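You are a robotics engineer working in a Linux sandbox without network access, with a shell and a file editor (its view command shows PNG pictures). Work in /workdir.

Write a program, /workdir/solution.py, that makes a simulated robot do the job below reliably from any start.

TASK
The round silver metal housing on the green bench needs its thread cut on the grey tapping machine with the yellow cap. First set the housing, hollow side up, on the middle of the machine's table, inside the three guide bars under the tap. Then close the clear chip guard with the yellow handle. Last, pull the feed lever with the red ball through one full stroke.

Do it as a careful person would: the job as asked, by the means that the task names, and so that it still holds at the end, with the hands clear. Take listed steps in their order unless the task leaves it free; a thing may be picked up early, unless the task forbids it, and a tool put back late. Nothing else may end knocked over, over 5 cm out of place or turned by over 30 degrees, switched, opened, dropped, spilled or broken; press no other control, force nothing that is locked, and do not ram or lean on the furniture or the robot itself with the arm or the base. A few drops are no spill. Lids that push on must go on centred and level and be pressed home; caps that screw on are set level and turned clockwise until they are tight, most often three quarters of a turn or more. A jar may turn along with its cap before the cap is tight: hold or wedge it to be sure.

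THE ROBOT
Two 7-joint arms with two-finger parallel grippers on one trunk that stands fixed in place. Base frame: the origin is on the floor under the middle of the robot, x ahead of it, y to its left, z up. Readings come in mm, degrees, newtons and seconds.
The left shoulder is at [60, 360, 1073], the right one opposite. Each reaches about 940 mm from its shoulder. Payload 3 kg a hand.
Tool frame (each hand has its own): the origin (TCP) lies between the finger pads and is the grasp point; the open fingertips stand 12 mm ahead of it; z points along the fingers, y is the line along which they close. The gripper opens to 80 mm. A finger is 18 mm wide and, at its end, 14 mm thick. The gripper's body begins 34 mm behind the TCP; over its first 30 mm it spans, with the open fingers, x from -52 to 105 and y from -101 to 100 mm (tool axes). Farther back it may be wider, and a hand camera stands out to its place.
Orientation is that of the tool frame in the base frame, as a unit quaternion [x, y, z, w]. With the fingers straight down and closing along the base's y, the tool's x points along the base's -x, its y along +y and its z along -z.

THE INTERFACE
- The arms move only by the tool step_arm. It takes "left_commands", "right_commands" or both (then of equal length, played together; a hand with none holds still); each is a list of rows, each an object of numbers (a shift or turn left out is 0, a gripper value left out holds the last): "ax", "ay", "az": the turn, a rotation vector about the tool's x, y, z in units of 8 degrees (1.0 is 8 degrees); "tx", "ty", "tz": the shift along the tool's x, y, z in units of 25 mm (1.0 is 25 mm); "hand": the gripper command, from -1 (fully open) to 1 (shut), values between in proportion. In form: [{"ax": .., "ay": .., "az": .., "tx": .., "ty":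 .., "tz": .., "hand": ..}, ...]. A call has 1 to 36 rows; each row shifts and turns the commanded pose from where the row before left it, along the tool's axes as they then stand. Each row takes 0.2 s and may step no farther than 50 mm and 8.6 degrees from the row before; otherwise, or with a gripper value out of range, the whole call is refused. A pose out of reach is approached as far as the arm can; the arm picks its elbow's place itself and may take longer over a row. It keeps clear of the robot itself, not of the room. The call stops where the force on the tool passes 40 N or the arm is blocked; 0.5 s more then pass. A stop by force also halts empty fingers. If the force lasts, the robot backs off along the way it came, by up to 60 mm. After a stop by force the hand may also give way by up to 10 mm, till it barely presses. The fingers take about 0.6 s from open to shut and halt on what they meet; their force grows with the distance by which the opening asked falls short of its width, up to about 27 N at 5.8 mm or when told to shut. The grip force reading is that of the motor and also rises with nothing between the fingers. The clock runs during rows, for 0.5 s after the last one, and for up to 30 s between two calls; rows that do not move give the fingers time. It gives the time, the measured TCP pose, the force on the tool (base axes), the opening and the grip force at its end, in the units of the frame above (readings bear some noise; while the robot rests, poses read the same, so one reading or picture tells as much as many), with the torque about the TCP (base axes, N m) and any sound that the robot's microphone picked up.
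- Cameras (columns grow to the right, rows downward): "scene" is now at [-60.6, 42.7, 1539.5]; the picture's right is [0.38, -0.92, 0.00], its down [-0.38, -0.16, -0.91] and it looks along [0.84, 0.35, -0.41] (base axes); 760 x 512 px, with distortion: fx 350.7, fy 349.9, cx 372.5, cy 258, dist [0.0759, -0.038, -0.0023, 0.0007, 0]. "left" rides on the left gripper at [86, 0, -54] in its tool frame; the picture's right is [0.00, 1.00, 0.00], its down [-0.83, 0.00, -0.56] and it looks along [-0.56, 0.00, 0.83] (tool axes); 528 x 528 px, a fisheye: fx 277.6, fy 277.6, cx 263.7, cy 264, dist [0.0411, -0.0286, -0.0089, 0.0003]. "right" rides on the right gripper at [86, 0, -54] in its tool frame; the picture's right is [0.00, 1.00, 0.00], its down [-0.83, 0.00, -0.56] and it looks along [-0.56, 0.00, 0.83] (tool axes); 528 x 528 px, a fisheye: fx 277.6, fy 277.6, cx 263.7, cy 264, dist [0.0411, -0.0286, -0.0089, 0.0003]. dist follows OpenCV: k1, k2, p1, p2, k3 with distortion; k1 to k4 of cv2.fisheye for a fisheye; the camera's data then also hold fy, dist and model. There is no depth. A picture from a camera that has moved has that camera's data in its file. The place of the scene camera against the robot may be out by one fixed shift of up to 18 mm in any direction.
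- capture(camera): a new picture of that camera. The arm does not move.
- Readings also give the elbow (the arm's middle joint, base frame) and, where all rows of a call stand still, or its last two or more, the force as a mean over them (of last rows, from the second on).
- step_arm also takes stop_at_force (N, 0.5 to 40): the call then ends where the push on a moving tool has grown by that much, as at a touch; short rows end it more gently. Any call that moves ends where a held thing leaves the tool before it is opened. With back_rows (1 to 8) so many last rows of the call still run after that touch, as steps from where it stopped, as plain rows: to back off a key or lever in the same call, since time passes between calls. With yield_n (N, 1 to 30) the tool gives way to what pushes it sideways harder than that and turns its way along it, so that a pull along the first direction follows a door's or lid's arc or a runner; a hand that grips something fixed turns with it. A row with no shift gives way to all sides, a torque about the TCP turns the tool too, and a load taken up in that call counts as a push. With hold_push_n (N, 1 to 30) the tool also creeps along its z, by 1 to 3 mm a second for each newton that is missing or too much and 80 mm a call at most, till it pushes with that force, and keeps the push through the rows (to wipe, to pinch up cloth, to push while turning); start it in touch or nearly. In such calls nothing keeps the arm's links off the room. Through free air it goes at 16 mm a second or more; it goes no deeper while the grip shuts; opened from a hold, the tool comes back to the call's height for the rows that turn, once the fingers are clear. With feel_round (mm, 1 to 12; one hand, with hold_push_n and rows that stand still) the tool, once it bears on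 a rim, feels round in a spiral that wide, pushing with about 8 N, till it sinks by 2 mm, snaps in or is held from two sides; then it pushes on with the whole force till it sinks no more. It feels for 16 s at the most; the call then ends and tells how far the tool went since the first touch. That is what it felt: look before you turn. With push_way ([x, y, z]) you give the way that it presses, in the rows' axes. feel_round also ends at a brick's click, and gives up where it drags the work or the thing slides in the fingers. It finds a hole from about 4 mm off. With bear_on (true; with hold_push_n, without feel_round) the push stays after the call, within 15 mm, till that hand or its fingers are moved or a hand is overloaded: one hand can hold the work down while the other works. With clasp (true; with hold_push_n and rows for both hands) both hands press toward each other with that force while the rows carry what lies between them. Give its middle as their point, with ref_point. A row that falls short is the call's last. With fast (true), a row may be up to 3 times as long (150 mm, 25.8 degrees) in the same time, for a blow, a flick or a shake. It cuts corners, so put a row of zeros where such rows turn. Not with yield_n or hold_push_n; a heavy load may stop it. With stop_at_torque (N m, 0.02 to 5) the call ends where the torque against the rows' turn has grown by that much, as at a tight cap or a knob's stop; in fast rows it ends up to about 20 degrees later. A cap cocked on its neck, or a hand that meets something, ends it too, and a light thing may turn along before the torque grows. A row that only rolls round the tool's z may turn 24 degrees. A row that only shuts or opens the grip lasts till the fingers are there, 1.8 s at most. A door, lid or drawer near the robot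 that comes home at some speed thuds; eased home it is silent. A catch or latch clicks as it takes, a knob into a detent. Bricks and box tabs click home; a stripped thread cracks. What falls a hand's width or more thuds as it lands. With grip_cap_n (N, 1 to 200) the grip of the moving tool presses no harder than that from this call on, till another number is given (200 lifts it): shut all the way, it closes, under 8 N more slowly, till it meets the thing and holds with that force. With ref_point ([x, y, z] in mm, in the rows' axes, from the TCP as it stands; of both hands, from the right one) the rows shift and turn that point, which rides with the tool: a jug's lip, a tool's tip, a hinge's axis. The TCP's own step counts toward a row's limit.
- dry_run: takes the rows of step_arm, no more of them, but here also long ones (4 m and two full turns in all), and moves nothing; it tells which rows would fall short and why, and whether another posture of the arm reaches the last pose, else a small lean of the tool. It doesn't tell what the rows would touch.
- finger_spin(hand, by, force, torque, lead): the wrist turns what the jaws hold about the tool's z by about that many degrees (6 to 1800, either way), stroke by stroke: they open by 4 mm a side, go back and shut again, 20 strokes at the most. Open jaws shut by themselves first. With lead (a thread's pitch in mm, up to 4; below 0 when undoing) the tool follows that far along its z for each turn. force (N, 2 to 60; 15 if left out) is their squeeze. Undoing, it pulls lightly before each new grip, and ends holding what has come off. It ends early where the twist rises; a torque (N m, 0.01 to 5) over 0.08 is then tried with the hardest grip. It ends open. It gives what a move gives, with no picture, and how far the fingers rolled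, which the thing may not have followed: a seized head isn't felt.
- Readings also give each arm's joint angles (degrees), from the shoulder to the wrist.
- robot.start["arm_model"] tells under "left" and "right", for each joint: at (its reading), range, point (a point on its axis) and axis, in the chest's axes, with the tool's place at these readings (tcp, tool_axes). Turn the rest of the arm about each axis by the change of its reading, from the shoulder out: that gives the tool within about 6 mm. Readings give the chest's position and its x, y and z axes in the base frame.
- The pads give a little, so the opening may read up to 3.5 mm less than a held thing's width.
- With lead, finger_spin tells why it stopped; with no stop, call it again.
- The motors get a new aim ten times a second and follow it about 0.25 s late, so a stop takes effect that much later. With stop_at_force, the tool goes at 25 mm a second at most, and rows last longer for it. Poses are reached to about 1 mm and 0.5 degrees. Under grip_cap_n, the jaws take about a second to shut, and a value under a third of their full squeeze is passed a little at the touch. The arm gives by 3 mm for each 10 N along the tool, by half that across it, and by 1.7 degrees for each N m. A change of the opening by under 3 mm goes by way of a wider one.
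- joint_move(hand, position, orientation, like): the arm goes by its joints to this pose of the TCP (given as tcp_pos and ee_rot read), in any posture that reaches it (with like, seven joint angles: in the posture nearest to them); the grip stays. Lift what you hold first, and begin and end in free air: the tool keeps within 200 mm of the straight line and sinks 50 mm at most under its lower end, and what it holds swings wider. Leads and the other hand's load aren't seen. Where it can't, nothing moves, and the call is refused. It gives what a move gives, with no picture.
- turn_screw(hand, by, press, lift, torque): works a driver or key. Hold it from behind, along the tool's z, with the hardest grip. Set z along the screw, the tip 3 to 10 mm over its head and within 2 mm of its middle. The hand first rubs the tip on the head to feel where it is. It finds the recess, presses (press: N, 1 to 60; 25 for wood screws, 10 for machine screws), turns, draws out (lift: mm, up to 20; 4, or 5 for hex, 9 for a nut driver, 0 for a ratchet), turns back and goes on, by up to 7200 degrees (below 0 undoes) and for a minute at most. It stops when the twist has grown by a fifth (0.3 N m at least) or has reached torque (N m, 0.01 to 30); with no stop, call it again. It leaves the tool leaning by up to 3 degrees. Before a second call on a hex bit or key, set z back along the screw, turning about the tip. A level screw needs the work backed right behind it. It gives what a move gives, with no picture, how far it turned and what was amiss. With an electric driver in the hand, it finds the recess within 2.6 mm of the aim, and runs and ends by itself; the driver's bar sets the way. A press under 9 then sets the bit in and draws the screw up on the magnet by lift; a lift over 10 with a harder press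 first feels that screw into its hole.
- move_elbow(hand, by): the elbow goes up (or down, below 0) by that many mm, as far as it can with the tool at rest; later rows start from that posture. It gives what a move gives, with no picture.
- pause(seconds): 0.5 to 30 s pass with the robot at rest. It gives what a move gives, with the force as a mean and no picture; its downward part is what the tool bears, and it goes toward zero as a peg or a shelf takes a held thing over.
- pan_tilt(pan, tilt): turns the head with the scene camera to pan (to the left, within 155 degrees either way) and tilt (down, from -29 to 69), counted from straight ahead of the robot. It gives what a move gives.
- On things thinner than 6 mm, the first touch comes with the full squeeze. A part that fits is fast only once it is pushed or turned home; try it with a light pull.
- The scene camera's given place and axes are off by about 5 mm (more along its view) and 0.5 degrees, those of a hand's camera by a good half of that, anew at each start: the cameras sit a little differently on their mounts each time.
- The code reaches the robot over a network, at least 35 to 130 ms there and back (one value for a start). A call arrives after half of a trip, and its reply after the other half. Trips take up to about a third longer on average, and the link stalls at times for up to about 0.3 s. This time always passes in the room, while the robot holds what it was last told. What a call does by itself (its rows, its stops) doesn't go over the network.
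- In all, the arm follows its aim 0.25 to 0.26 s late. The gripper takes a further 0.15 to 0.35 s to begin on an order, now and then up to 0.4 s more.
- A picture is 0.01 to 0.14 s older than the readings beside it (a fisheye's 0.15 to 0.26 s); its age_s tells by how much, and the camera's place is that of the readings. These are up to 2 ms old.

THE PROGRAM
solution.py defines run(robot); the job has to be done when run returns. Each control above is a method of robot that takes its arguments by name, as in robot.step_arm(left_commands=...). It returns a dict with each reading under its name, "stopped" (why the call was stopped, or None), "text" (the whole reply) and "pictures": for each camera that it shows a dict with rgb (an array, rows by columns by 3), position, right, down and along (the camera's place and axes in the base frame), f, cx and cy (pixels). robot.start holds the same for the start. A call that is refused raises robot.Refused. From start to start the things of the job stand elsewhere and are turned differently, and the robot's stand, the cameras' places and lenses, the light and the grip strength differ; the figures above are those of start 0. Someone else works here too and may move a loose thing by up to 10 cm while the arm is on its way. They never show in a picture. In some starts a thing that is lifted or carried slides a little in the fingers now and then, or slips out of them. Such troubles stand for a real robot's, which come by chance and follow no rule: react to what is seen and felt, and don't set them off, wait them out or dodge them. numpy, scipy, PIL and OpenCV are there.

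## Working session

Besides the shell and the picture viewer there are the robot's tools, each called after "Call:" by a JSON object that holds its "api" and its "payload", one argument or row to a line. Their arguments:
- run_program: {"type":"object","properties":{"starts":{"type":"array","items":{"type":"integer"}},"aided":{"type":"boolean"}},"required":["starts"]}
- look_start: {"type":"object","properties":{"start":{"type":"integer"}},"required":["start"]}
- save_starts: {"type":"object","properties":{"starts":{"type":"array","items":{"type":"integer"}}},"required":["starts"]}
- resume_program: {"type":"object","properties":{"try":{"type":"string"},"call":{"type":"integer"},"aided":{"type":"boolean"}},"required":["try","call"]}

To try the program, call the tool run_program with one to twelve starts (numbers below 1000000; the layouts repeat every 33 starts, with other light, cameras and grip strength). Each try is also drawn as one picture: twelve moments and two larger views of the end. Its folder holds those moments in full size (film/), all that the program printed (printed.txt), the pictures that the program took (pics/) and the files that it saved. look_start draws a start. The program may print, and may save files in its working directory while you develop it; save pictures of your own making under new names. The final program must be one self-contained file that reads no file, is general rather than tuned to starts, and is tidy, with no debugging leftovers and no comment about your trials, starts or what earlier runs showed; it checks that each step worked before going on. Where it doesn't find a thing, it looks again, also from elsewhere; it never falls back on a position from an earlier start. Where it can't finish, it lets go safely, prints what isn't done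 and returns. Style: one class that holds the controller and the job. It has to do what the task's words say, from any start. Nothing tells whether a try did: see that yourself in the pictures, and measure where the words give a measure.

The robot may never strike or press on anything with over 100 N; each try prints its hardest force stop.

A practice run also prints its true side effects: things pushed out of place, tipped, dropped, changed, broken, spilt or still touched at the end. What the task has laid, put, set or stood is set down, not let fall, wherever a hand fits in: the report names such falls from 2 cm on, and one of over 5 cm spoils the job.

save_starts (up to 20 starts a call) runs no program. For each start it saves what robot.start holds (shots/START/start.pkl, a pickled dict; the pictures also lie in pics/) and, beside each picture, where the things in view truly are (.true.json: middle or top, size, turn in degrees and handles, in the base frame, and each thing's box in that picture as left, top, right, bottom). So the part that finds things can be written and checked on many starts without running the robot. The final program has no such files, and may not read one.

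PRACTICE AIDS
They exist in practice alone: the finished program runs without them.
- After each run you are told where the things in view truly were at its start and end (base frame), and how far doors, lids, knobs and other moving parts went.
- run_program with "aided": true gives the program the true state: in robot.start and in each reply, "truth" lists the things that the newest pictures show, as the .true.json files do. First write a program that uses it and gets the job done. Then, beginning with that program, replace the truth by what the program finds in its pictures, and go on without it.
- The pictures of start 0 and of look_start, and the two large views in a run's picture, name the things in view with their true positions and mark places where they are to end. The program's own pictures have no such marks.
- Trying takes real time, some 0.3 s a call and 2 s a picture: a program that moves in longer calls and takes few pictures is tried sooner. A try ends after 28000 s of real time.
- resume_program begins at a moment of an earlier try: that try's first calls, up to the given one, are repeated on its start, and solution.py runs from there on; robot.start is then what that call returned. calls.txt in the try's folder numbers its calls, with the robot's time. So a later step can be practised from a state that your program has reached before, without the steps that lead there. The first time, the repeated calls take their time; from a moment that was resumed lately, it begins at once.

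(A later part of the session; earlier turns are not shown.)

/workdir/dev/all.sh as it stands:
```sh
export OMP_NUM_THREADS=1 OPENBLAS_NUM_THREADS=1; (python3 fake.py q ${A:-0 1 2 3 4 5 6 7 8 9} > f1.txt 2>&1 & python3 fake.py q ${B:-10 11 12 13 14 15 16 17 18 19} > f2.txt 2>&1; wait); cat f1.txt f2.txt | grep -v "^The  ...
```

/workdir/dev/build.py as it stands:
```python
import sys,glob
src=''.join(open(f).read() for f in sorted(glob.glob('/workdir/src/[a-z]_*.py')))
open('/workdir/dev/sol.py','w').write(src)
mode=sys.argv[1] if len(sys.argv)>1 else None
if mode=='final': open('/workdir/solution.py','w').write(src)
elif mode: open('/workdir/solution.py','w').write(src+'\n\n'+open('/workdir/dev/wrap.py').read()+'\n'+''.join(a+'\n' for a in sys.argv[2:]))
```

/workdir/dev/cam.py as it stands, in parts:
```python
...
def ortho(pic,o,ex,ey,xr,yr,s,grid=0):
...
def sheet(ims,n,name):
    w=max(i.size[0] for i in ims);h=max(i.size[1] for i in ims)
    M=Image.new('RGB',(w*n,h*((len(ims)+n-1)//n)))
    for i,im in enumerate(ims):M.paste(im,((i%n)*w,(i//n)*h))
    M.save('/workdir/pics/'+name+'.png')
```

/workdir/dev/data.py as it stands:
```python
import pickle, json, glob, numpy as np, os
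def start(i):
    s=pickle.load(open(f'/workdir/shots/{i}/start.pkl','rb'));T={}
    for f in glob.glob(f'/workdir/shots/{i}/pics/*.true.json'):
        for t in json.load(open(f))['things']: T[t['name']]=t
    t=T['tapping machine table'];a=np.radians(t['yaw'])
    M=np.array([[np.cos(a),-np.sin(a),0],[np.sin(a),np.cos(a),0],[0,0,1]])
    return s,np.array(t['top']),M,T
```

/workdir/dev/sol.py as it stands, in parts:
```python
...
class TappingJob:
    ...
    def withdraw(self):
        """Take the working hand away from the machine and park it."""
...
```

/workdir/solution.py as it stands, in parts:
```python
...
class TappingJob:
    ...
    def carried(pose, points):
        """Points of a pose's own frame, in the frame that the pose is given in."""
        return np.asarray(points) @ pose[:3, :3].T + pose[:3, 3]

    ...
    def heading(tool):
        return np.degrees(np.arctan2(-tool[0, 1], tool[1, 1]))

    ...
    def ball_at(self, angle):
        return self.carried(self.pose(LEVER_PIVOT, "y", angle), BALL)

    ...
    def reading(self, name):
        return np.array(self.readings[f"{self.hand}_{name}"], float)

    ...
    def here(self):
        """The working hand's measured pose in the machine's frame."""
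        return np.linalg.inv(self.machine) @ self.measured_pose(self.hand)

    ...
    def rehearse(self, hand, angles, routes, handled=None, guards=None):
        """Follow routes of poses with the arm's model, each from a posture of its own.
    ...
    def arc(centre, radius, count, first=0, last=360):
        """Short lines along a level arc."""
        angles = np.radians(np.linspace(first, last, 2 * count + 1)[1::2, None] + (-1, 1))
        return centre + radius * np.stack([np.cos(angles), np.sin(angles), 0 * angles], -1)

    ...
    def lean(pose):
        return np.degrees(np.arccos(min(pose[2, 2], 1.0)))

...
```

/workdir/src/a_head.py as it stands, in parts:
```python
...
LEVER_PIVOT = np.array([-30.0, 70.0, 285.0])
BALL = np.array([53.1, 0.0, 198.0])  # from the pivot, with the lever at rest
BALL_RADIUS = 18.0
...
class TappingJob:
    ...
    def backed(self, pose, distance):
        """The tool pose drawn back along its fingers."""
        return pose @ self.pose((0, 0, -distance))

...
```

```bash
cd /workdir
cat > dev/wrap.py <<'EOF'
import pickle, sys, time
TRUE = 0
DUMP = 1
STOP = None
np.set_printoptions(precision=1, suppress=True, linewidth=170)


class Dev(TappingJob):
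    def __init__(s, robot):
        s.log = open('log.txt', 'w', buffering=1); s.truth = {}; s.n = 0; s.calls = 0; s.F = None
        s.note(robot.start); super().__init__(robot)
    def p(s, *a): print('%3d' % s.calls, *a, file=s.log)
    def note(s, r):
        for t in r.get('truth') or []: s.truth[t['name']] = t
        t = s.truth.get('tapping machine table')
        if t: s.F = s.pose(t['top'], 'z', t['yaw'])
    def H(s):
        t = s.truth.get('bare bearing housing')
        if not t or s.F is None: return None
        return s.carried(np.linalg.inv(s.F), t['centre']) + (0, 0, 20), (t['yaw'] - s.truth['tapping machine table']['yaw'] + 91) % 120, t['tilt']
    def Hs(s):
        h = s.H(); return '' if h is None else 'trueH %s lug %.0f tilt %s' % h
    def call(s, control, **a):
        s.calls += 1
        try: r = super().call(control, **a)
        except s.robot.Refused as e: s.p('REFUSED', control, str(e)[:300]); raise
        s.note(r)
        if r.get('stopped'): s.p('  STOP', r['stopped'][:60], s.machine is not None and s.hand and (s.here()[:3, 3], s.machine[:3, :3].T @ s.reading('ft_force')))
        for l in r.get('text', '').split('\n'):
            if 'heard' in l: s.p('  ', l)
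        if control == 'joint_move': s.p('swing', a['hand'], np.array(r[a['hand'] + '_joint angles']) - a['like'], r['time_s'])
        return r
    def picture(s, camera):
        pic = super().picture(camera); s.n += 1
        if DUMP:
            d = {k: v for k, v in s.readings.items() if k not in ('pictures', 'arm_model', 'truth')}
            pickle.dump(dict(pic=dict(pic, rgb=cv2.imencode('.png', pic['rgb'])[1]), truth=s.truth, readings=d, who=sys._getframe(1).f_code.co_name, camera=camera, machine=s.machine, housing=s.housing, grip=s.grip), open('p%02d.pkl' % s.n, 'wb'))
        return pic
    def begin(s, what, *a, **k):
        s.pl = []; r = super().begin(what, *a, **k)
        s.p('BEGIN', what, s.hand, ' '.join(s.pl), 'hd %.0f>%.0f tilt %.0f' % (s.heading(r[0]), s.heading(r[-1]), np.degrees(np.arccos(-r[0][2, 2]))), 'q', s.reading('joint angles').round(), 'dq %.0f' % np.abs(s.reading('joint angles') - s.pred[s.hand]).max(), 't', s.readings['time_s'])
        return r
    pred = {}
    def plan(s, hand, routes, costs, **k):
        r = super().plan(hand, routes, costs, **k)
        s.pl.append(hand[0] + ('X' if r[0] is None else '%.0f/%.0f' % (r[0] + costs[r[1]], costs[r[1]])))
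        if r[0] is not None: s.pred[hand] = s.rehearse(hand, r[3][None], r[2][None])[1][0]
        return r
    def move(s, *p, **k):
        ok = super().move(*p, **k)
        if not ok and k.get('touch') is None: s.p('  move failed', s.here()[:3, 3], 'goal', p[-1][:3, 3], s.reading('joint angles'))
        return ok
    def set_fingers(s, o):
        w = super().set_fingers(o)
        if o == 0: s.p('  shut', w, 'at', s.here()[:3, 3], s.Hs())
        return w
    def read_machine(s, pic):
        ok = super().read_machine(pic); s.p('machine', ok, s.err()); return ok
    def err(s):
        if s.F is None or s.machine is None: return ''
        E = np.linalg.inv(s.F) @ s.machine; return 'err %s %.1f' % (E[:2, 3], np.degrees(E[1, 0]))
    def read_table(s, pic, sp):
        ok = super().read_table(pic, sp); s.p('  p%02d table' % (s.n), ok, np.round(s.debug, 2), s.err())
        if TRUE and s.F is not None: s.machine = s.F.copy(); return True
        return ok
    def herr(s, pose):
        if pose is None: return 'None ' + s.Hs()
        h = s.H()
        return '%s lean %.1f' % (pose[:3, 3], s.lean(pose)) + ('' if h is None else ' err %s tilt %s' % (s.carried(np.linalg.inv(s.F) @ s.machine, pose[:3, 3]) - h[0], h[2]))
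    def read_housing(s, pic):
        ok = super().read_housing(pic); h = s.H()
        s.p('  p%02d housing' % s.n, s.debug, s.herr(s.housing if ok else None), 'lugs', s.lugs, h and round(h[1]), 'coils', np.array(s.coils).tolist())
        if TRUE: s.housing = s.pose(h[0]); s.lugs = h[1]; return True
        return ok
    def read_rim(s, pic, guess, *a, **k):
        r = super().read_rim(pic, guess, *a, **k); s.p('  p%02d rim' % s.n, np.round(s.debug, 2), s.herr(r), 'tcp', s.here()[:3, 3], 'w', s.reading('grip_width'))
        if TRUE: r = guess.copy(); r[:3, 3] = s.H()[0]
        return r
    def read_guard(s, pic):
        a = super().read_guard(pic); t = s.truth.get('tapping machine chip guard', {}).get('now'); s.p('  p%02d guard' % s.n, a, t, 'max %.2f' % s.debug.max())
        return t if TRUE else a
    def release(s):
        s.p('  release at', s.here()[:3, 3], s.Hs()); super().release()
    def run(s):
        try: super().run()
        except Exception:
            import traceback; s.p(traceback.format_exc())
        s.p('END', s.Hs(), {k[16:]: v['now'] for k, v in s.truth.items() if 'now' in v}, 't', s.readings['time_s'], 'cpu %.0f' % time.process_time())


def run(robot):
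    Dev(robot).run()
EOF
cat > dev/x_stroke.py <<'EOF'
def stroke(s, arc):
    for k, pose in enumerate(arc):
        if k % 2: continue
        ok = s.move(*arc[max(k-1,0):k+1], pace=6); s.call('pause', seconds=0.5)
        s.p('lever', k*5, ok, s.here()[:3,3], s.machine[:3,:3].T @ s.reading('ft_force'), s.reading('grip_width'), s.truth['tapping machine feed lever']['now'])
        if k in (10, 20): s.picture('scene'); s.picture(s.hand)
    for a in (1, 2, 3, 4):
        ok = s.move(s.pose(s.ball_at(100+a)-s.ball_at(100)) @ arc[-1], pace=1, touch=15); s.call('pause', seconds=0.5)
        s.p('lever', 100+a, ok, s.here()[:3,3], s.machine[:3,:3].T @ s.reading('ft_force'), s.reading('grip_width'), s.truth['tapping machine feed lever']['now'])
        if not ok: break
    s.picture('scene')
    s.move(*arc[::-1], pace=12); s.picture('scene'); s.picture(s.hand)
    s.p('back', s.here()[:3,3], s.machine[:3,:3].T @ s.reading('ft_force'), s.truth['tapping machine feed lever']['now'])
    return True
Dev.stroke = stroke
EOF
python3 dev/build.py dev "TRUE=1" "$(cat dev/x_stroke.py)"; python3 -c "import ast;ast.parse(open('solution.py').read())"
```

```text
(no output)
```

Call:
{"api": "run_program", "payload": {
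  "starts": [1],
  "aided": true
}}

```text
start 1: the program ran to its end; ended at 219 s after 117 calls; force stops 2, the hardest at 52 N; side effects: none; picture: runs/009_start1/film.png
truly, at the start (base frame, mm): bare bearing housing middle [617.0, -21.0, 820.0], turned -45.0 degrees; tapping machine table top [875.0, 150.0, 835.0], turned -180.0 degrees; tapping machine chip guard middle [756.0, 150.0, 1083.0], turned to 100.0 degrees (shut 0.0, open 100.0); tapping machine feed lever middle [876.0, 80.0, 1227.0], turned to -0.0 degrees (shut 0.0, open 100.0); blow-off cabinet power switch middle [752.0, -355.0, 1138.0], turned to 0.0 degrees (shut 0.0, open 90.0)
truly, at the end (base frame, mm): bare bearing housing middle [874.0, 150.0, 855.0], turned -36.0 degrees; tapping machine chip guard middle [805.0, 150.0, 1006.0], turned to -0.0 degrees (shut 0.0, open 100.0); tapping machine feed lever middle [876.0, 80.0, 1227.0], turned to -0.0 degrees (shut 0.0, open 100.0)
truly, parts that move: tapping machine chip guard turns from 0 (shut) to 100 (open) degrees: 100 at the start, -0 to 100 on the way, -0 at the end; tapping machine feed lever turns from 0 (shut) to 100 (open) degrees: -0 at the start, -0 to 89.6 on the way, -0 at the end; blow-off cabinet power switch turns from 0 (shut) to 90 (open) degrees: 0 at the start, 0 to 0 on the way, 0 at the end; tapping machine power switch turns from 0 (shut) to 90 (open) degrees: 90 at the start, 90 to 90 on the way, 90 at the end; tapping machine quill slides from 0 (shut) to 85 (open) mm: -0 at the start, -0 to 75.1 on the way, 0 at the end; tapping machine tap turns from 0 (shut) to 360 (open) degrees: 0 at the start, 0 to 126323 on the way, 126323 at the end; blow-off cabinet door turns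 from 0 (shut) to 105 (open) degrees: 0 at the start, 0 to 0 on the way, 0 at the end
The housing is on the table, the guard is shut and the lever was pulled.
```

```bash
cd /workdir && cut -c1-220 runs/009_start1/log.txt
```

```text
  1 swing left [ 3.4  1.8  0.1 -0.3 -1.4  1.6  2.8] 5.1
  2 swing right [-36.8 -14.8   7.8   3.   14.5 -12.2 -23.3] 10.8
  4   p01 table True 1.17 err [-10.9   7.5] 0.3
  4 machine True err [0. 0.] 0.0
  5 swing left [-0.2 -0.3  0.1  0.1  0.3 -0.1 -0. ] 17.3
  6 BEGIN a view of the table left l28/2 hd 13>13 tilt 78 q [ -37.   42.   74.  131. -138.   81.  -52.] dq 1 t 20.5
  8   p02 table True 1.1 err [-3.2 -3.4] -0.1
  9 BEGIN a view of the housing left l30/0 hd -17>-17 tilt 34 q [ -34.   57.   81.  120. -100.   54. -102.] dq 1 t 26.0
 11   p03 housing [1.01, 1.01, 1.01] [257.7 167.9   5. ] lean 0.0 err [-0.3 -3.1  0. ] tilt 0 lugs 105.0 106 coils [[180.0, -268.0], [48.0, -268.0]]
 13 BEGIN the housing left l9/14 hd -34>-14 tilt 41 q [ -32.   63.   71.  122. -122.   41. -102.] dq 0 t 35.0
 15   p04 rim 0.66 [255.3 165.4   5. ] lean 0.0 err [-2.7 -5.6  0. ] tilt 0 tcp [318.8 188.6  45.3] w 24.1
 19   p05 rim 0.62 [255.5 164.3   5. ] lean 0.0 err [-2.5 -6.7  0. ] tilt 0 tcp [301.5 200.7  23.4] w 24.1
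 22   shut 3.6 at [284.9 212.5   2.1] trueH [251. 178.   5.] lug 94 tilt 0
 25   p06 rim 0.53 [248.4 175.   -4.5] lean 5.1 err [ -2.6  -3.  -24.5] tilt 1 tcp [284.  212.1  17.5] w 3.6
 28   p07 rim 0.62 [185.1  82.6  52.2] lean 12.7 err [ 0.1  2.6 -1.8] tilt 1 tcp [204.7 123.6  51.1] w 3.6
 31   p08 rim 0.51 [76.  -2.8 25.2] lean 4.2 err [ -0.   -2.8 -27.8] tilt 1 tcp [96.1 43.9 50.9] w 3.6
 33   STOP stopped in row 12 (left hand): the force on the tool changed (array([94.3, 43.8, 37.3]), array([ 0.1,  0.2, -2.3]))
 34   release at [94.2 43.8 37.3] trueH [75. -0. 40.] lug 114 tilt 0
 38   p09 housing [0.64, 0.64, 0.64] [74.  -6.3 40. ] lean 0.0 err [-1.  -6.3  0. ] tilt 0 lugs 114.0 114 coils [[180.0, -268.0], [48.0, -268.0]]
 40 BEGIN the housing on the table left l21/0 hd -0>-0 tilt 56 q [ -46.   60.   70.  119. -138.   52.  -75.] dq 2 t 85.0
 43   p10 table True 0.61 err [-3.9 -6.9] -0.1
 43   p10 rim 0.62 [70.6 -3.1 40. ] lean 0.0 err [-4.4 -3.1  0. ] tilt 0 tcp [153.3   0.2  27. ] w 43.3
 46   p11 table True 0.61 err [-2.5 -5.9] -0.3
 46   p11 rim 0.54 [50.2 -0.2 40. ] lean 0.0 err [ 3.2 -2.2  0. ] tilt 0 tcp [108.3   1.2  28.1] w 43.9
 49   p12 table True 0.66 err [-1.4 -6. ] 0.4
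 49   p12 rim 0.55 [23.4 -2.6 40. ] lean 0.0 err [ 2.4 -1.6  0. ] tilt 0 tcp [81.6 -1.7 28.2] w 43.9
 52   p13 table True 0.54 err [-1.7 -6.2] -0.3
 52   p13 rim 0.55 [ 4.5 -2.6 40. ] lean 0.0 err [-2.5 -2.6  0. ] tilt 0 tcp [68.  -0.5 28.3] w 43.9
 55   p14 table False 0.4 err [0. 0.] 0.0
 55   p14 rim 0.55 [ 3.2 -2.3 40. ] lean 0.0 err [ 2.2 -2.3  0. ] tilt 0 tcp [62.  -0.8 27.6] w 43.9
 58   p15 housing [0.58, 0.58, 0.31, 1.14] [-173.5  134.4   46.8] lean 23.5 err [-174.5  134.4    6.8] tilt 0 lugs 60.0 115 coils [[180.0, -268.0], [48.0, -268.0]]
 60   shut 0.4 at [120.   -0.6 303.6] trueH [ 1.  0. 40.] lug 115 tilt 0
 60 BEGIN the guard left l8/0 hd -0>-0 tilt 50 q [ -48.   40.   79.  104.  -91.   43. -108.] dq 3 t 124.6
 63   STOP stopped in row 21 (left hand): the force on the tool changed (array([107.3,  -1.2, 157.8]), array([1.4, 0.2, 1.7]))
 67   p16 guard 0.0 -0.0 max 0.90
 69 BEGIN the lever left l27/2 hd -0>-0 tilt 75 q [ -30.   38.   76.   81. -106.   45. -104.] dq 1 t 154.2
 71   shut 35.6 at [ 22.   69.9 484. ] trueH [ 1.  0. 40.] lug 115 tilt 0
 73 lever 0 True [ 22.   69.9 484. ] [-0.3  0.3  0.1] 35.6 -0.0
 75 lever 10 True [ 56.4  70.  471.2] [-2.2 -3.2  2.5] 35.6 9.9
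 77 lever 20 True [ 87.5  70.2 453.2] [-0.3 -3.5  4.1] 35.4 19.7
 79 lever 30 True [115.1  69.9 430.6] [ 1.2 -2.6  4.1] 35.4 29.3
 81 lever 40 True [138.2  70.  403.9] [ 1.1 -3.2  4.1] 35.4 38.8
 83 lever 50 True [156.8  69.9 373.6] [ 4.8 -1.1  6.1] 35.4 48.5
 89 lever 60 True [170.2  70.  340.2] [ 7.9 -7.7  5.5] 35.4 58.2
 91 lever 70 True [177.9  70.  305. ] [13.5 -6.9  5.4] 35.4 68.0
 93 lever 80 True [178.5  69.9 266.2] [22.9 -9.6  2.9] 35.9 78.5
 95 lever 90 True [172.3  70.  228.2] [ 31.8 -10.7  -0.3] 35.7 88.9
 96   STOP stopped in row 2 (left hand): the force on the tool passed i (array([171.6,  70. , 225.7]), array([ 2.8, -3.2,  5.3]))
 97   move failed [171.6  70.  225.8] goal [155.8  70.  198.3] [ -38.    35.8   72.2  114.3 -118.6   45.9  -74.2]
 98 lever 100 False [171.6  70.  225.8] [ 0.1 -2.5  4.5] 35.7 89.6
103   STOP stopped in row 5 (left hand): the force on the tool changed  (array([171.6,  70. , 225.8]), array([ 2.4, -5.4,  4.4]))
105 lever 101 False [171.6  70.  225.8] [ 5.4 -5.4  2.2] 35.7 89.5
108   STOP stopped in row 3 (left hand): the force on the tool passed i (array([171.5,  70. , 225.5]), array([ 3.4, -5.4,  8.6]))
109   move failed [171.5  70.  225.5] goal [ 23.1  70.  483. ] [ -37.5   35.2   71.5  114.2 -118.5   45.5  -73.9]
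113 back [171.5  70.  225.5] [ 3.9 -3.8  6.8] 89.6
117 swing left [-6.  -2.5  0.4  0.9  2.3 -2.8 -4.2] 218.6
117 END trueH [ 1.  0. 40.] lug 115 tilt 0 {'chip guard': -0.0, 'feed lever': -0.0, ' power switch': 0.0, 'power switch': 90.0, 'quill': 0.0, 'tap': 126322.8, ' door': 0.0} t 218.6 cpu 29
```

View /workdir/runs/009_start1/film.png

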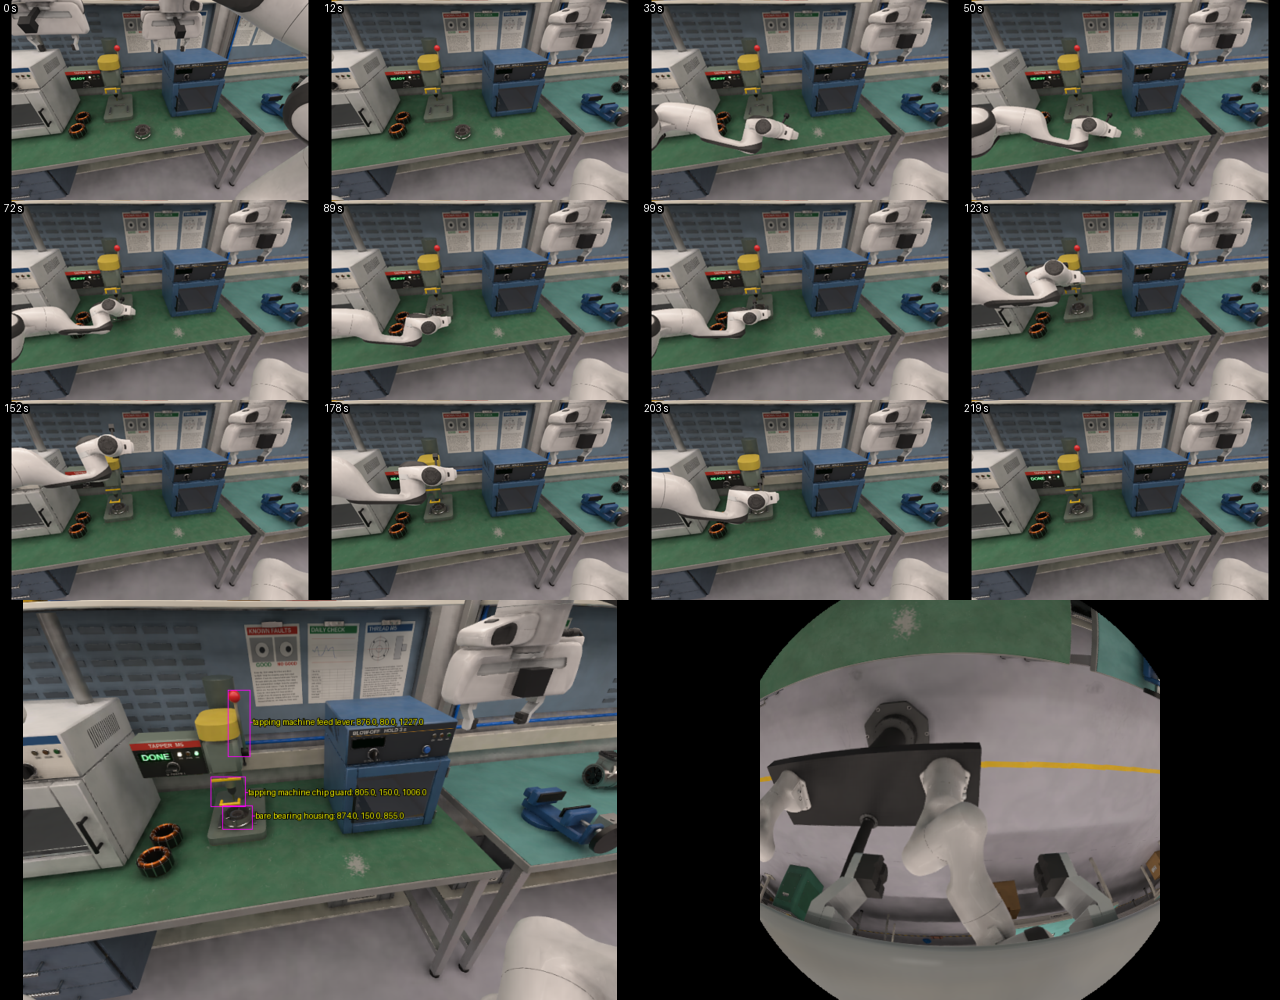

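```bash
cd /workdir/dev; cat >> data.py <<'EOF'
import cv2
def shot(f):
    d=pickle.load(open(f,'rb'));d['pic']=dict(d['pic'],rgb=cv2.imdecode(d['pic']['rgb'],1))
    t=d['truth'].get('tapping machine table')
    if t:
        a=np.radians(t['yaw']);F=np.eye(4);F[:2,:2]=[[np.cos(a),-np.sin(a)],[np.sin(a),np.cos(a)]];F[:3,3]=t['top'];d['F']=F
        h=d['truth'].get('bare bearing housing')
        if h: d['H']=F[:3,:3].T@(np.array(h['centre'])-F[:3,3])+[0,0,20];d['lug']=(h['yaw']-t['yaw']+91)%120;d['tilt']=h['tilt']
    return d
EOF
python3 - <<'EOF'
from cam import *
from data import *
import glob
ims=[]
for f in sorted(glob.glob('../runs/009_start1/p*.pkl'))[16:]:
    d=shot(f);F=d['F']
    im=ortho(d['pic'],F[:3,3]+30*F[:3,0],F[:3,1],[0,0,1],(-280,120),(0,380),0.9);ImageDraw.Draw(im).text((2,2),f[-7:]+d['camera'],fill='red')
    if d['camera']=='scene': ims.append(im)
sheet(ims,4,'panel')
a=np.radians([0,9.9,19.7,29.3,38.8,48.5,58.2,68,78.5,88.9]);P=np.array([(22,484),(56.4,471.2),(87.5,453.2),(115.1,430.6),(138.2,403.9),(156.8,373.6),(170.2,340.2),(177.9,305),(178.5,266.2),(172.3,228.2)])
A=np.vstack([np.c_[np.ones(10),np.zeros(10),np.cos(a),np.sin(a)],np.c_[np.zeros(10),np.ones(10),-np.sin(a),np.cos(a)]]);x=np.linalg.lstsq(A,P.T.ravel(),rcond=None)[0];print(x,np.hypot(*x[2:]),(A@x-P.T.ravel()).round(1))
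EOF
```

```text
[-32.91624474 279.14469765  54.9543532  204.62513697] 211.87597224466103 [ 0.   0.   0.3  0.  -0.1 -0.  -0.2 -0.5  0.1  0.4 -0.2  0.1  0.1  0.1
  0.3 -0.   0.1 -0.2 -0.1 -0.1]
```

View /workdir/pics/panel.png

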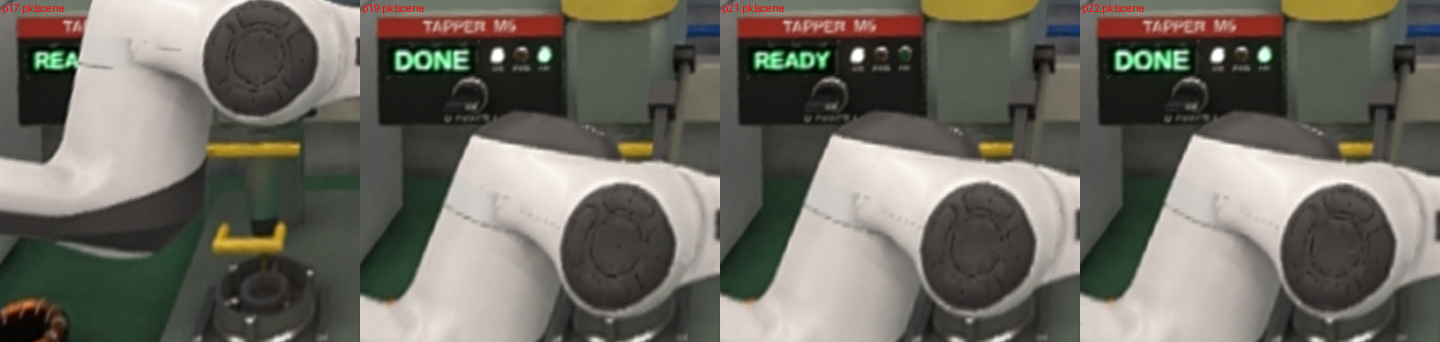

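```bash
cd /workdir; tail -26 runs/009_start1/calls.txt | cut -c1-150; ls runs/009_start1/film; cd dev; python3 - <<'EOF'
from data import *
import glob
for f in sorted(glob.glob('../runs/009_start1/p*.pkl'))[16:]:
    d=shot(f);print(f[-7:],d['readings']['time_s'],{k[16:]:v['now'] for k,v in d['truth'].items() if 'now' in v and 'tapp' in k})
print(d['truth']['tapping machine quill'],d['truth']['tapping machine tap'],list(d['truth']))
EOF
```

```text
92 187.5 s step_arm
93 188.7 s pause
94 190.9 s step_arm
95 191.9 s pause
96 192.9 s step_arm
97 194.0 s pause
98 195.1 s pause
99 196.2 s pause
100 196.3 s capture
101 197.4 s pause
102 197.5 s capture
103 199.2 s step_arm
104 200.3 s pause
105 201.4 s pause
106 202.5 s pause
107 202.6 s capture
108 203.8 s step_arm
109 204.9 s pause
110 206.0 s pause
111 206.1 s capture
112 207.2 s pause
113 207.3 s capture
114 210.2 s step_arm
115 212.2 s step_arm
116 216.1 s step_arm
117 218.6 s joint_move
00_0s.png
01_12s.png
02_33s.png
03_50s.png
04_72s.png
05_89s.png
06_99s.png
07_123s.png
08_152s.png
09_178s.png
10_203s.png
11_219s.png
p17.pkl 177.7 {'chip guard': -0.0, 'feed lever': 48.5, 'power switch': 90.0, 'quill': 40.6, 'tap': 70499.2}
p18.pkl 179.0 {'chip guard': -0.0, 'feed lever': 48.5, 'power switch': 90.0, 'quill': 40.7, 'tap': 72730.8}
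p19.pkl 196.2 {'chip guard': -0.0, 'feed lever': 89.6, 'power switch': 90.0, 'quill': 75.0, 'tap': 101788.6}
p20.pkl 197.4 {'chip guard': -0.0, 'feed lever': 89.6, 'power switch': 90.0, 'quill': 75.0, 'tap': 103458.3}
p21.pkl 202.5 {'chip guard': -0.0, 'feed lever': 89.5, 'power switch': 90.0, 'quill': 75.0, 'tap': 110562.9}
p22.pkl 206.0 {'chip guard': -0.0, 'feed lever': 89.6, 'power switch': 90.0, 'quill': 75.1, 'tap': 111230.1}
p23.pkl 207.2 {'chip guard': -0.0, 'feed lever': 89.6, 'power switch': 90.0, 'quill': 75.1, 'tap': 111230.3}
{'name': 'tapping machine quill', 'centre': [875.0, 150.0, 1000.0], 'moves': 'slides', 'axis': [0.0, 0.0, -1.0], 'now': 75.1, 'shut_open': [0.0, 85.0]} {'name': 'tapping machine tap', 'centre': [875.0, 150.0, 908.0], 'moves': 'turns', 'axis': [0.0, 0.0, -1.0], 'pivot': [875.0, 150.0, 895.0], 'now': 111230.3, 'shut_open': [0.0, 360.0]} ['bare bearing housing', 'tapping machine table', 'tapping machine chip guard', 'tapping machine feed lever', 'blow-off cabinet power switch', 'tapping machine power switch', 'tapping machine quill', 'tapping machine tap', 'varnished stator', 'blow-off cabinet door', 'wedge box', 'varnish tin']
```

```bash
cd /workdir && sed -i 's/^BALL = np.array(\[53.1, 0.0, 198.0\])/BALL = np.array([54.9, 0.0, 204.7])/' src/a_head.py && cat > dev/x_stroke.py <<'EOF'
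def run(robot):
    s = Dev(robot); s.hand = 'left'; s.parked = False; s.machine = s.pose((875, 150, 835), 'z', 180)
    start = s.here(); at = lambda a: s.pose(s.ball_at(a) - s.ball_at(0)) @ start
    def st(tag):
        s.picture('scene'); T = {k[16:]: v['now'] for k, v in s.truth.items() if 'now' in v and 'tapp' in k and 'power' not in k}
        s.p('p%02d' % s.n, tag, s.readings['time_s'], s.here()[:3, 3], s.machine[:3, :3].T @ s.reading('ft_force'), T, s.Hs())
    s.move(*[at(a) for a in range(5, 66, 5)], pace=6); st(65)
    for a in (70, 75, 80, 84, 88):
        s.move(at(a), pace=4, touch=15); st(a)
    s.move(at(91), at(94), pace=1, touch=8); st('touch')
    for k in range(4):
        s.call('pause', seconds=3); st('wait')
    s.move(*[at(a) for a in range(85, 49, -5)], pace=10); st(50)
    s.move(*[at(a) for a in range(45, -1, -5)], pace=10); st(0)
    s.set_fingers(70); s.move(s.backed(s.here(), 55)); st('off')
    for k in range(4):
        s.call('pause', seconds=6); st('wait')
EOF
python3 dev/build.py dev "TRUE=1" "$(cat dev/x_stroke.py)"
```

```text
(no output)
```

Call:
{"api": "resume_program", "payload": {
  "try": "009_start1",
  "call": 71,
  "aided": true
}}

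```text
start 1: the program ran to its end; ended at 258 s after 57 calls; force stops 0; side effects: none; picture: runs/010_start1/film.png
truly, at the start (base frame, mm): bare bearing housing middle [617.0, -21.0, 820.0], turned -45.0 degrees; tapping machine table top [875.0, 150.0, 835.0], turned -180.0 degrees; tapping machine chip guard middle [756.0, 150.0, 1083.0], turned to 100.0 degrees (shut 0.0, open 100.0); tapping machine feed lever middle [876.0, 80.0, 1227.0], turned to -0.0 degrees (shut 0.0, open 100.0); blow-off cabinet power switch middle [752.0, -355.0, 1138.0], turned to 0.0 degrees (shut 0.0, open 90.0)
truly, at the end (base frame, mm): bare bearing housing middle [874.0, 150.0, 855.0], turned -35.0 degrees; tapping machine table top [875.0, 150.0, 835.0], turned -180.0 degrees; tapping machine chip guard middle [805.0, 150.0, 1006.0], turned to -0.0 degrees (shut 0.0, open 100.0); tapping machine feed lever middle [876.0, 80.0, 1227.0], turned to -0.0 degrees (shut 0.0, open 100.0); tapping machine quill middle [875.0, 150.0, 1075.0], slid to 0.0 (shut 0.0, open 85.0); tapping machine power switch middle [832.0, 313.0, 1107.0], turned to 90.0 degrees (shut 0.0, open 90.0); tapping machine tap middle [875.0, 150.0, 983.0], turned to 214962.0 degrees (shut 0.0, open 360.0); wedge box middle [1065.0, 20.0, 1576.0], turned -90.0 degrees; varnish tin middle [1075.0, 190.0, 1591.0], turned 94.0 degrees
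truly, parts that move: tapping machine chip guard turns from 0 (shut) to 100 (open) degrees: 100 at the start, -0 to 100 on the way, -0 at the end; tapping machine feed lever turns from 0 (shut) to 100 (open) degrees: -0 at the start, -0 to 89.4 on the way, -0 at the end; blow-off cabinet power switch turns from 0 (shut) to 90 (open) degrees: 0 at the start, 0 to 0 on the way, 0 at the end; tapping machine power switch turns from 0 (shut) to 90 (open) degrees: 90 at the start, 90 to 90 on the way, 90 at the end; tapping machine quill slides from 0 (shut) to 85 (open) mm: -0 at the start, -0 to 74.9 on the way, 0 at the end; tapping machine tap turns from 0 (shut) to 360 (open) degrees: 0 at the start, 0 to 214962 on the way, 214962 at the end; blow-off cabinet door turns from 0 (shut) to 105 (open) degrees: 0 at the start, 0 to 0 on the way, 0 at the end
```

```bash
cd /workdir/dev; cut -c1-200 ../runs/010_start1/log.txt; python3 - <<'EOF'
from cam import *
from data import *
import glob
ims=[]
for f in sorted(glob.glob('../runs/010_start1/p*.pkl')):
    d=shot(f);F=np.diag([-1.,-1,1,1]);F[:3,3]=(875,150,835)
    im=ortho(d['pic'],F[:3,3]+30*F[:3,0],F[:3,1],[0,0,1],(-270,-50),(280,350),1);ImageDraw.Draw(im).text((2,56),f[-7:-4],fill='yellow');ims.append(im)
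sheet(ims,6,'panel')
EOF
```

```text
  4 p01 65 171.6 [176.8  70.  314.1] [-2.8  3.6  1.6] {'chip guard': -0.0, 'feed lever': 65.6, 'quill': 55.0, 'tap': 60871.0} trueH [ 1.  0. 40.] lug 116 tilt 0
  7 p02 70 174.7 [179.   69.9 295.3] [-5.3  4.   2. ] {'chip guard': -0.0, 'feed lever': 70.9, 'quill': 59.4, 'tap': 66396.0} trueH [ 1.  0. 40.] lug 116 tilt 0
 10 p03 75 177.8 [179.4  70.  277.7] [-8.6  5.2  3.2] {'chip guard': -0.0, 'feed lever': 75.7, 'quill': 63.4, 'tap': 71848.9} trueH [ 1.  0. 40.] lug 116 tilt 0
 13 p04 80 180.8 [178.5  70.  259.6] [-4.8  4.1  3.4] {'chip guard': -0.0, 'feed lever': 80.6, 'quill': 67.6, 'tap': 77301.9} trueH [ 1.  0. 40.] lug 116 tilt 0
 16 p05 84 183.6 [176.7  70.1 245.6] [-7.4  6.   4.2] {'chip guard': -0.0, 'feed lever': 84.5, 'quill': 70.8, 'tap': 82395.0} trueH [ 1.  0. 40.] lug 116 tilt 0
 19 p06 88 186.4 [173.7  70.  231.8] [-5.6  5.7  3.4] {'chip guard': -0.0, 'feed lever': 88.3, 'quill': 74.0, 'tap': 87488.0} trueH [ 1.  0. 40.] lug 116 tilt 0
 20   STOP stopped in row 9 (left hand): the force on the tool changed  (array([173.1,  70.1, 228. ]), array([-2.1,  1.9,  3.1]))
 23 p07 touch 191.3 [173.   70.1 227.7] [-6.2  3.1  3.6] {'chip guard': -0.0, 'feed lever': 89.4, 'quill': 74.9, 'tap': 95284.6} trueH [ 1.  0. 40.] lug 116 tilt 0
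 26 p08 wait 196.1 [173.   70.1 227.7] [-6.1  2.8  3.8] {'chip guard': -0.0, 'feed lever': 89.4, 'quill': 74.9, 'tap': 103977.0} trueH [ 1.  0. 40.] lug 116 tilt 0
 29 p09 wait 201.2 [173.   70.1 227.7] [-5.7  4.4  3.2] {'chip guard': -0.0, 'feed lever': 89.4, 'quill': 74.9, 'tap': 112993.3} trueH [ 1.  0. 40.] lug 116 tilt 0
 32 p10 wait 206.0 [173.   70.1 227.7] [-6.5  2.9  4.1] {'chip guard': -0.0, 'feed lever': 89.4, 'quill': 74.9, 'tap': 121667.6} trueH [ 1.  0. 40.] lug 116 tilt 0
 35 p11 wait 210.8 [173.   70.1 227.7] [-5.7  4.   4.1] {'chip guard': -0.0, 'feed lever': 89.4, 'quill': 74.9, 'tap': 130378.0} trueH [ 1.  0. 40.] lug 116 tilt 0
 38 p12 50 216.2 [161.7  70.1 365.4] [-3.1  3.4 -0.4] {'chip guard': -0.0, 'feed lever': 50.9, 'quill': 42.6, 'tap': 140096.1} trueH [ 1.  0. 40.] lug 116 tilt 0
 41 p13 0 222.2 [ 25.1  69.9 481.5] [-0.3  3.3  1.2] {'chip guard': -0.0, 'feed lever': 0.2, 'quill': 0.2, 'tap': 150876.1} trueH [ 1.  0. 40.] lug 116 tilt 0
 45 p14 off 226.4 [ 77.5  68.  491. ] [-0.1 -0.4  0.5] {'chip guard': -0.0, 'feed lever': -0.0, 'quill': 0.0, 'tap': 158470.7} trueH [ 1.  0. 40.] lug 116 tilt 0
 48 p15 wait 234.2 [ 77.5  68.  491. ] [-0.   0.6  0. ] {'chip guard': -0.0, 'feed lever': -0.0, 'quill': 0.0, 'tap': 172562.0} trueH [ 1.  0. 40.] lug 116 tilt 0
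 51 p16 wait 242.1 [ 77.5  68.  491. ] [ 0.4  0.1 -0.3] {'chip guard': -0.0, 'feed lever': -0.0, 'quill': 0.0, 'tap': 186671.4} trueH [ 1.  0. 40.] lug 116 tilt 0
 54 p17 wait 249.9 [ 77.5  68.  491. ] [-0.1 -0.4  0.1] {'chip guard': -0.0, 'feed lever': -0.0, 'quill': 0.0, 'tap': 200762.7} trueH [ 1.  0. 40.] lug 116 tilt 0
 57 p18 wait 257.8 [ 77.5  68.  491. ] [-0.3 -0.1  0.8] {'chip guard': -0.0, 'feed lever': -0.0, 'quill': 0.0, 'tap': 214890.0} trueH [ 1.  0. 40.] lug 116 tilt 0
```

View /workdir/pics/panel.png

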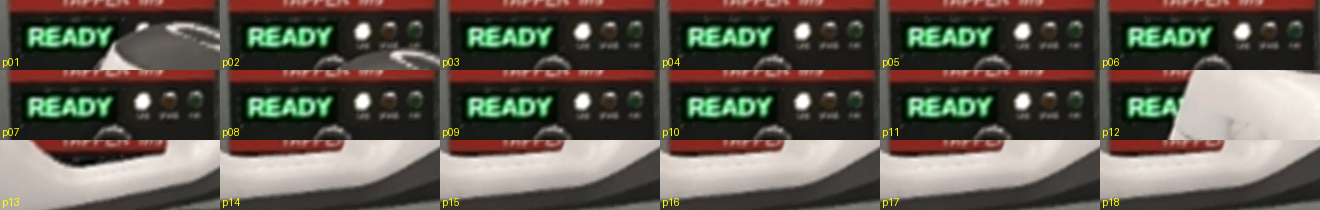

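```bash
cd /workdir && cat > dev/x_stroke.py <<'EOF'
def run(robot):
    s = Dev(robot); s.hand = 'left'; s.parked = False; s.machine = s.pose((875, 150, 835), 'z', 180); s.guard = 0
    start = s.here(); at = lambda a: s.pose(s.ball_at(a) - s.ball_at(89.4)) @ start
    def st(tag):
        s.picture('scene'); T = {k[16:]: v['now'] for k, v in s.truth.items() if 'now' in v and 'tapp' in k and 'power' not in k and 'guard' not in k}
        s.p('p%02d' % s.n, tag, s.readings['time_s'], s.here()[:3, 3], s.machine[:3, :3].T @ s.reading('ft_force'), T)
    for k in range(1, 9):
        s.move(at(89.4 + 0.2 * k), pace=0.5); st(k)
        if s.reading('ft_force')[2] > 31: break
    s.move(at(88), pace=1); st('relax')
    for k in range(5):
        s.call('pause', seconds=2); st('wait')
    s.move(*[at(a) for a in range(85, -1, -5)], pace=10)
    s.set_fingers(70); s.move(s.backed(s.here(), 55)); s.withdraw(); st('off')
    for k in range(2):
        s.call('pause', seconds=12); st('wait')
EOF
python3 dev/build.py dev "TRUE=1" "$(cat dev/x_stroke.py)"; grep -n "" runs/010_start1/calls.txt | sed -n '88,96p'
```

```text
88:88 185.4 s step_arm
89:89 186.4 s pause
90:90 186.5 s capture
91:91 189.1 s step_arm
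92:92 190.2 s pause
93:93 191.3 s pause
94:94 191.4 s capture
95:95 195.0 s pause
96:96 196.1 s pause
```

Call:
{"api": "resume_program", "payload": {
  "try": "010_start1",
  "call": 93,
  "aided": true
}}

```text
start 1: the program ran to its end; ended at 286 s after 56 calls; force stops 0; side effects: none; picture: runs/011_start1/film.png
truly, at the start (base frame, mm): bare bearing housing middle [617.0, -21.0, 820.0], turned -45.0 degrees; tapping machine table top [875.0, 150.0, 835.0], turned -180.0 degrees; tapping machine chip guard middle [756.0, 150.0, 1083.0], turned to 100.0 degrees (shut 0.0, open 100.0); tapping machine feed lever middle [876.0, 80.0, 1227.0], turned to -0.0 degrees (shut 0.0, open 100.0); blow-off cabinet power switch middle [752.0, -355.0, 1138.0], turned to 0.0 degrees (shut 0.0, open 90.0)
truly, at the end (base frame, mm): bare bearing housing middle [874.0, 150.0, 855.0], turned -36.0 degrees; tapping machine chip guard middle [805.0, 150.0, 1006.0], turned to -0.0 degrees (shut 0.0, open 100.0); tapping machine feed lever middle [876.0, 80.0, 1227.0], turned to -0.0 degrees (shut 0.0, open 100.0)
truly, parts that move: tapping machine chip guard turns from 0 (shut) to 100 (open) degrees: 100 at the start, -0 to 100 on the way, -0 at the end; tapping machine feed lever turns from 0 (shut) to 100 (open) degrees: -0 at the start, -0 to 89.8 on the way, -0 at the end; blow-off cabinet power switch turns from 0 (shut) to 90 (open) degrees: 0 at the start, 0 to 0 on the way, 0 at the end; tapping machine quill slides from 0 (shut) to 85 (open) mm: 0 at the start, 0 to 75.2 on the way, 0 at the end; tapping machine power switch turns from 0 (shut) to 90 (open) degrees: 90 at the start, 90 to 90 on the way, 90 at the end;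 tapping machine tap turns from 0 (shut) to 360 (open) degrees: 37457.4 at the start, 37457.4 to 98725.5 on the way, 98725.5 at the end
```

```bash
cd /workdir/dev; cut -c1-200 ../runs/011_start1/log.txt; cat > panel.py <<'EOF'
from cam import *
from data import *
import glob,sys
ims=[]
for f in sorted(glob.glob('../runs/%s/p*.pkl'%sys.argv[1])):
    d=shot(f);F=np.diag([-1.,-1,1,1]);F[:3,3]=(875,150,835)
    im=ortho(d['pic'],F[:3,3]+30*F[:3,0],F[:3,1],[0,0,1],(-270,-50),(280,350),1);ImageDraw.Draw(im).text((2,56),f[-7:-4],fill='yellow');ims.append(im)
sheet(ims,6,'panel')
EOF
python3 panel.py 011_start1
```

```text
  3 p01 1 193.6 [172.9  70.  227.5] [-3.8  2.1  5.8] {'feed lever': 89.5, 'quill': 75.0, 'tap': 98725.5}
  6 p02 2 196.1 [172.9  70.  227.5] [-3.4  1.9  3.5] {'feed lever': 89.5, 'quill': 75.0, 'tap': 98725.5}
  9 p03 3 198.5 [172.9  70.  227.3] [-3.5  1.9  8.5] {'feed lever': 89.6, 'quill': 75.0, 'tap': 98725.5}
 12 p04 4 200.9 [172.9  70.  227.3] [-2.5  1.8  8.1] {'feed lever': 89.6, 'quill': 75.0, 'tap': 98725.5}
 15 p05 5 203.4 [172.8  70.2 227.1] [-3.5  2.8 12.5] {'feed lever': 89.6, 'quill': 75.1, 'tap': 98725.5}
 18 p06 6 205.8 [172.8  70.2 227.1] [-4.   3.  12.6] {'feed lever': 89.6, 'quill': 75.1, 'tap': 98725.5}
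 21 p07 7 208.2 [172.8  70.2 227.1] [-0.4  1.5 13.7] {'feed lever': 89.6, 'quill': 75.1, 'tap': 98725.5}
 24 p08 8 212.5 [172.6  70.2 226.6] [ 2.8 -1.3 24.2] {'feed lever': 89.8, 'quill': 75.2, 'tap': 98725.5}
 27 p09 relax 215.9 [172.8  70.2 227.2] [-2.9  2.7 10.1] {'feed lever': 89.6, 'quill': 75.1, 'tap': 98725.5}
 30 p10 wait 219.7 [172.8  70.2 227.2] [-4.5  2.5 10.1] {'feed lever': 89.6, 'quill': 75.1, 'tap': 98725.5}
 33 p11 wait 223.6 [172.9  70.2 227.2] [-3.8  2.3 10.3] {'feed lever': 89.6, 'quill': 75.1, 'tap': 98725.5}
 36 p12 wait 227.4 [172.9  70.2 227.2] [-3.5  2.4 10. ] {'feed lever': 89.6, 'quill': 75.1, 'tap': 98725.5}
 39 p13 wait 231.4 [172.9  70.2 227.2] [-3.7  2.3 10.3] {'feed lever': 89.6, 'quill': 75.1, 'tap': 98725.5}
 42 p14 wait 235.2 [172.9  70.2 227.2] [-2.8  3.1  9. ] {'feed lever': 89.6, 'quill': 75.1, 'tap': 98725.5}
 48 swing left [ 1.8  1.1  0.1 -0.1 -0.8  0.8  1.3] 256.9
 50 p15 off 258.0 [ 515.  -247.3  538.2] [-0.   0.1 -0.3] {'feed lever': -0.0, 'quill': 0.0, 'tap': 98725.5}
 53 p16 wait 271.8 [ 515.  -247.3  538.2] [-0.4 -0.4  0. ] {'feed lever': -0.0, 'quill': 0.0, 'tap': 98725.5}
 56 p17 wait 285.6 [ 515.  -247.3  538.2] [ 0.6 -0.2  0.4] {'feed lever': -0.0, 'quill': 0.0, 'tap': 98725.5}
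```

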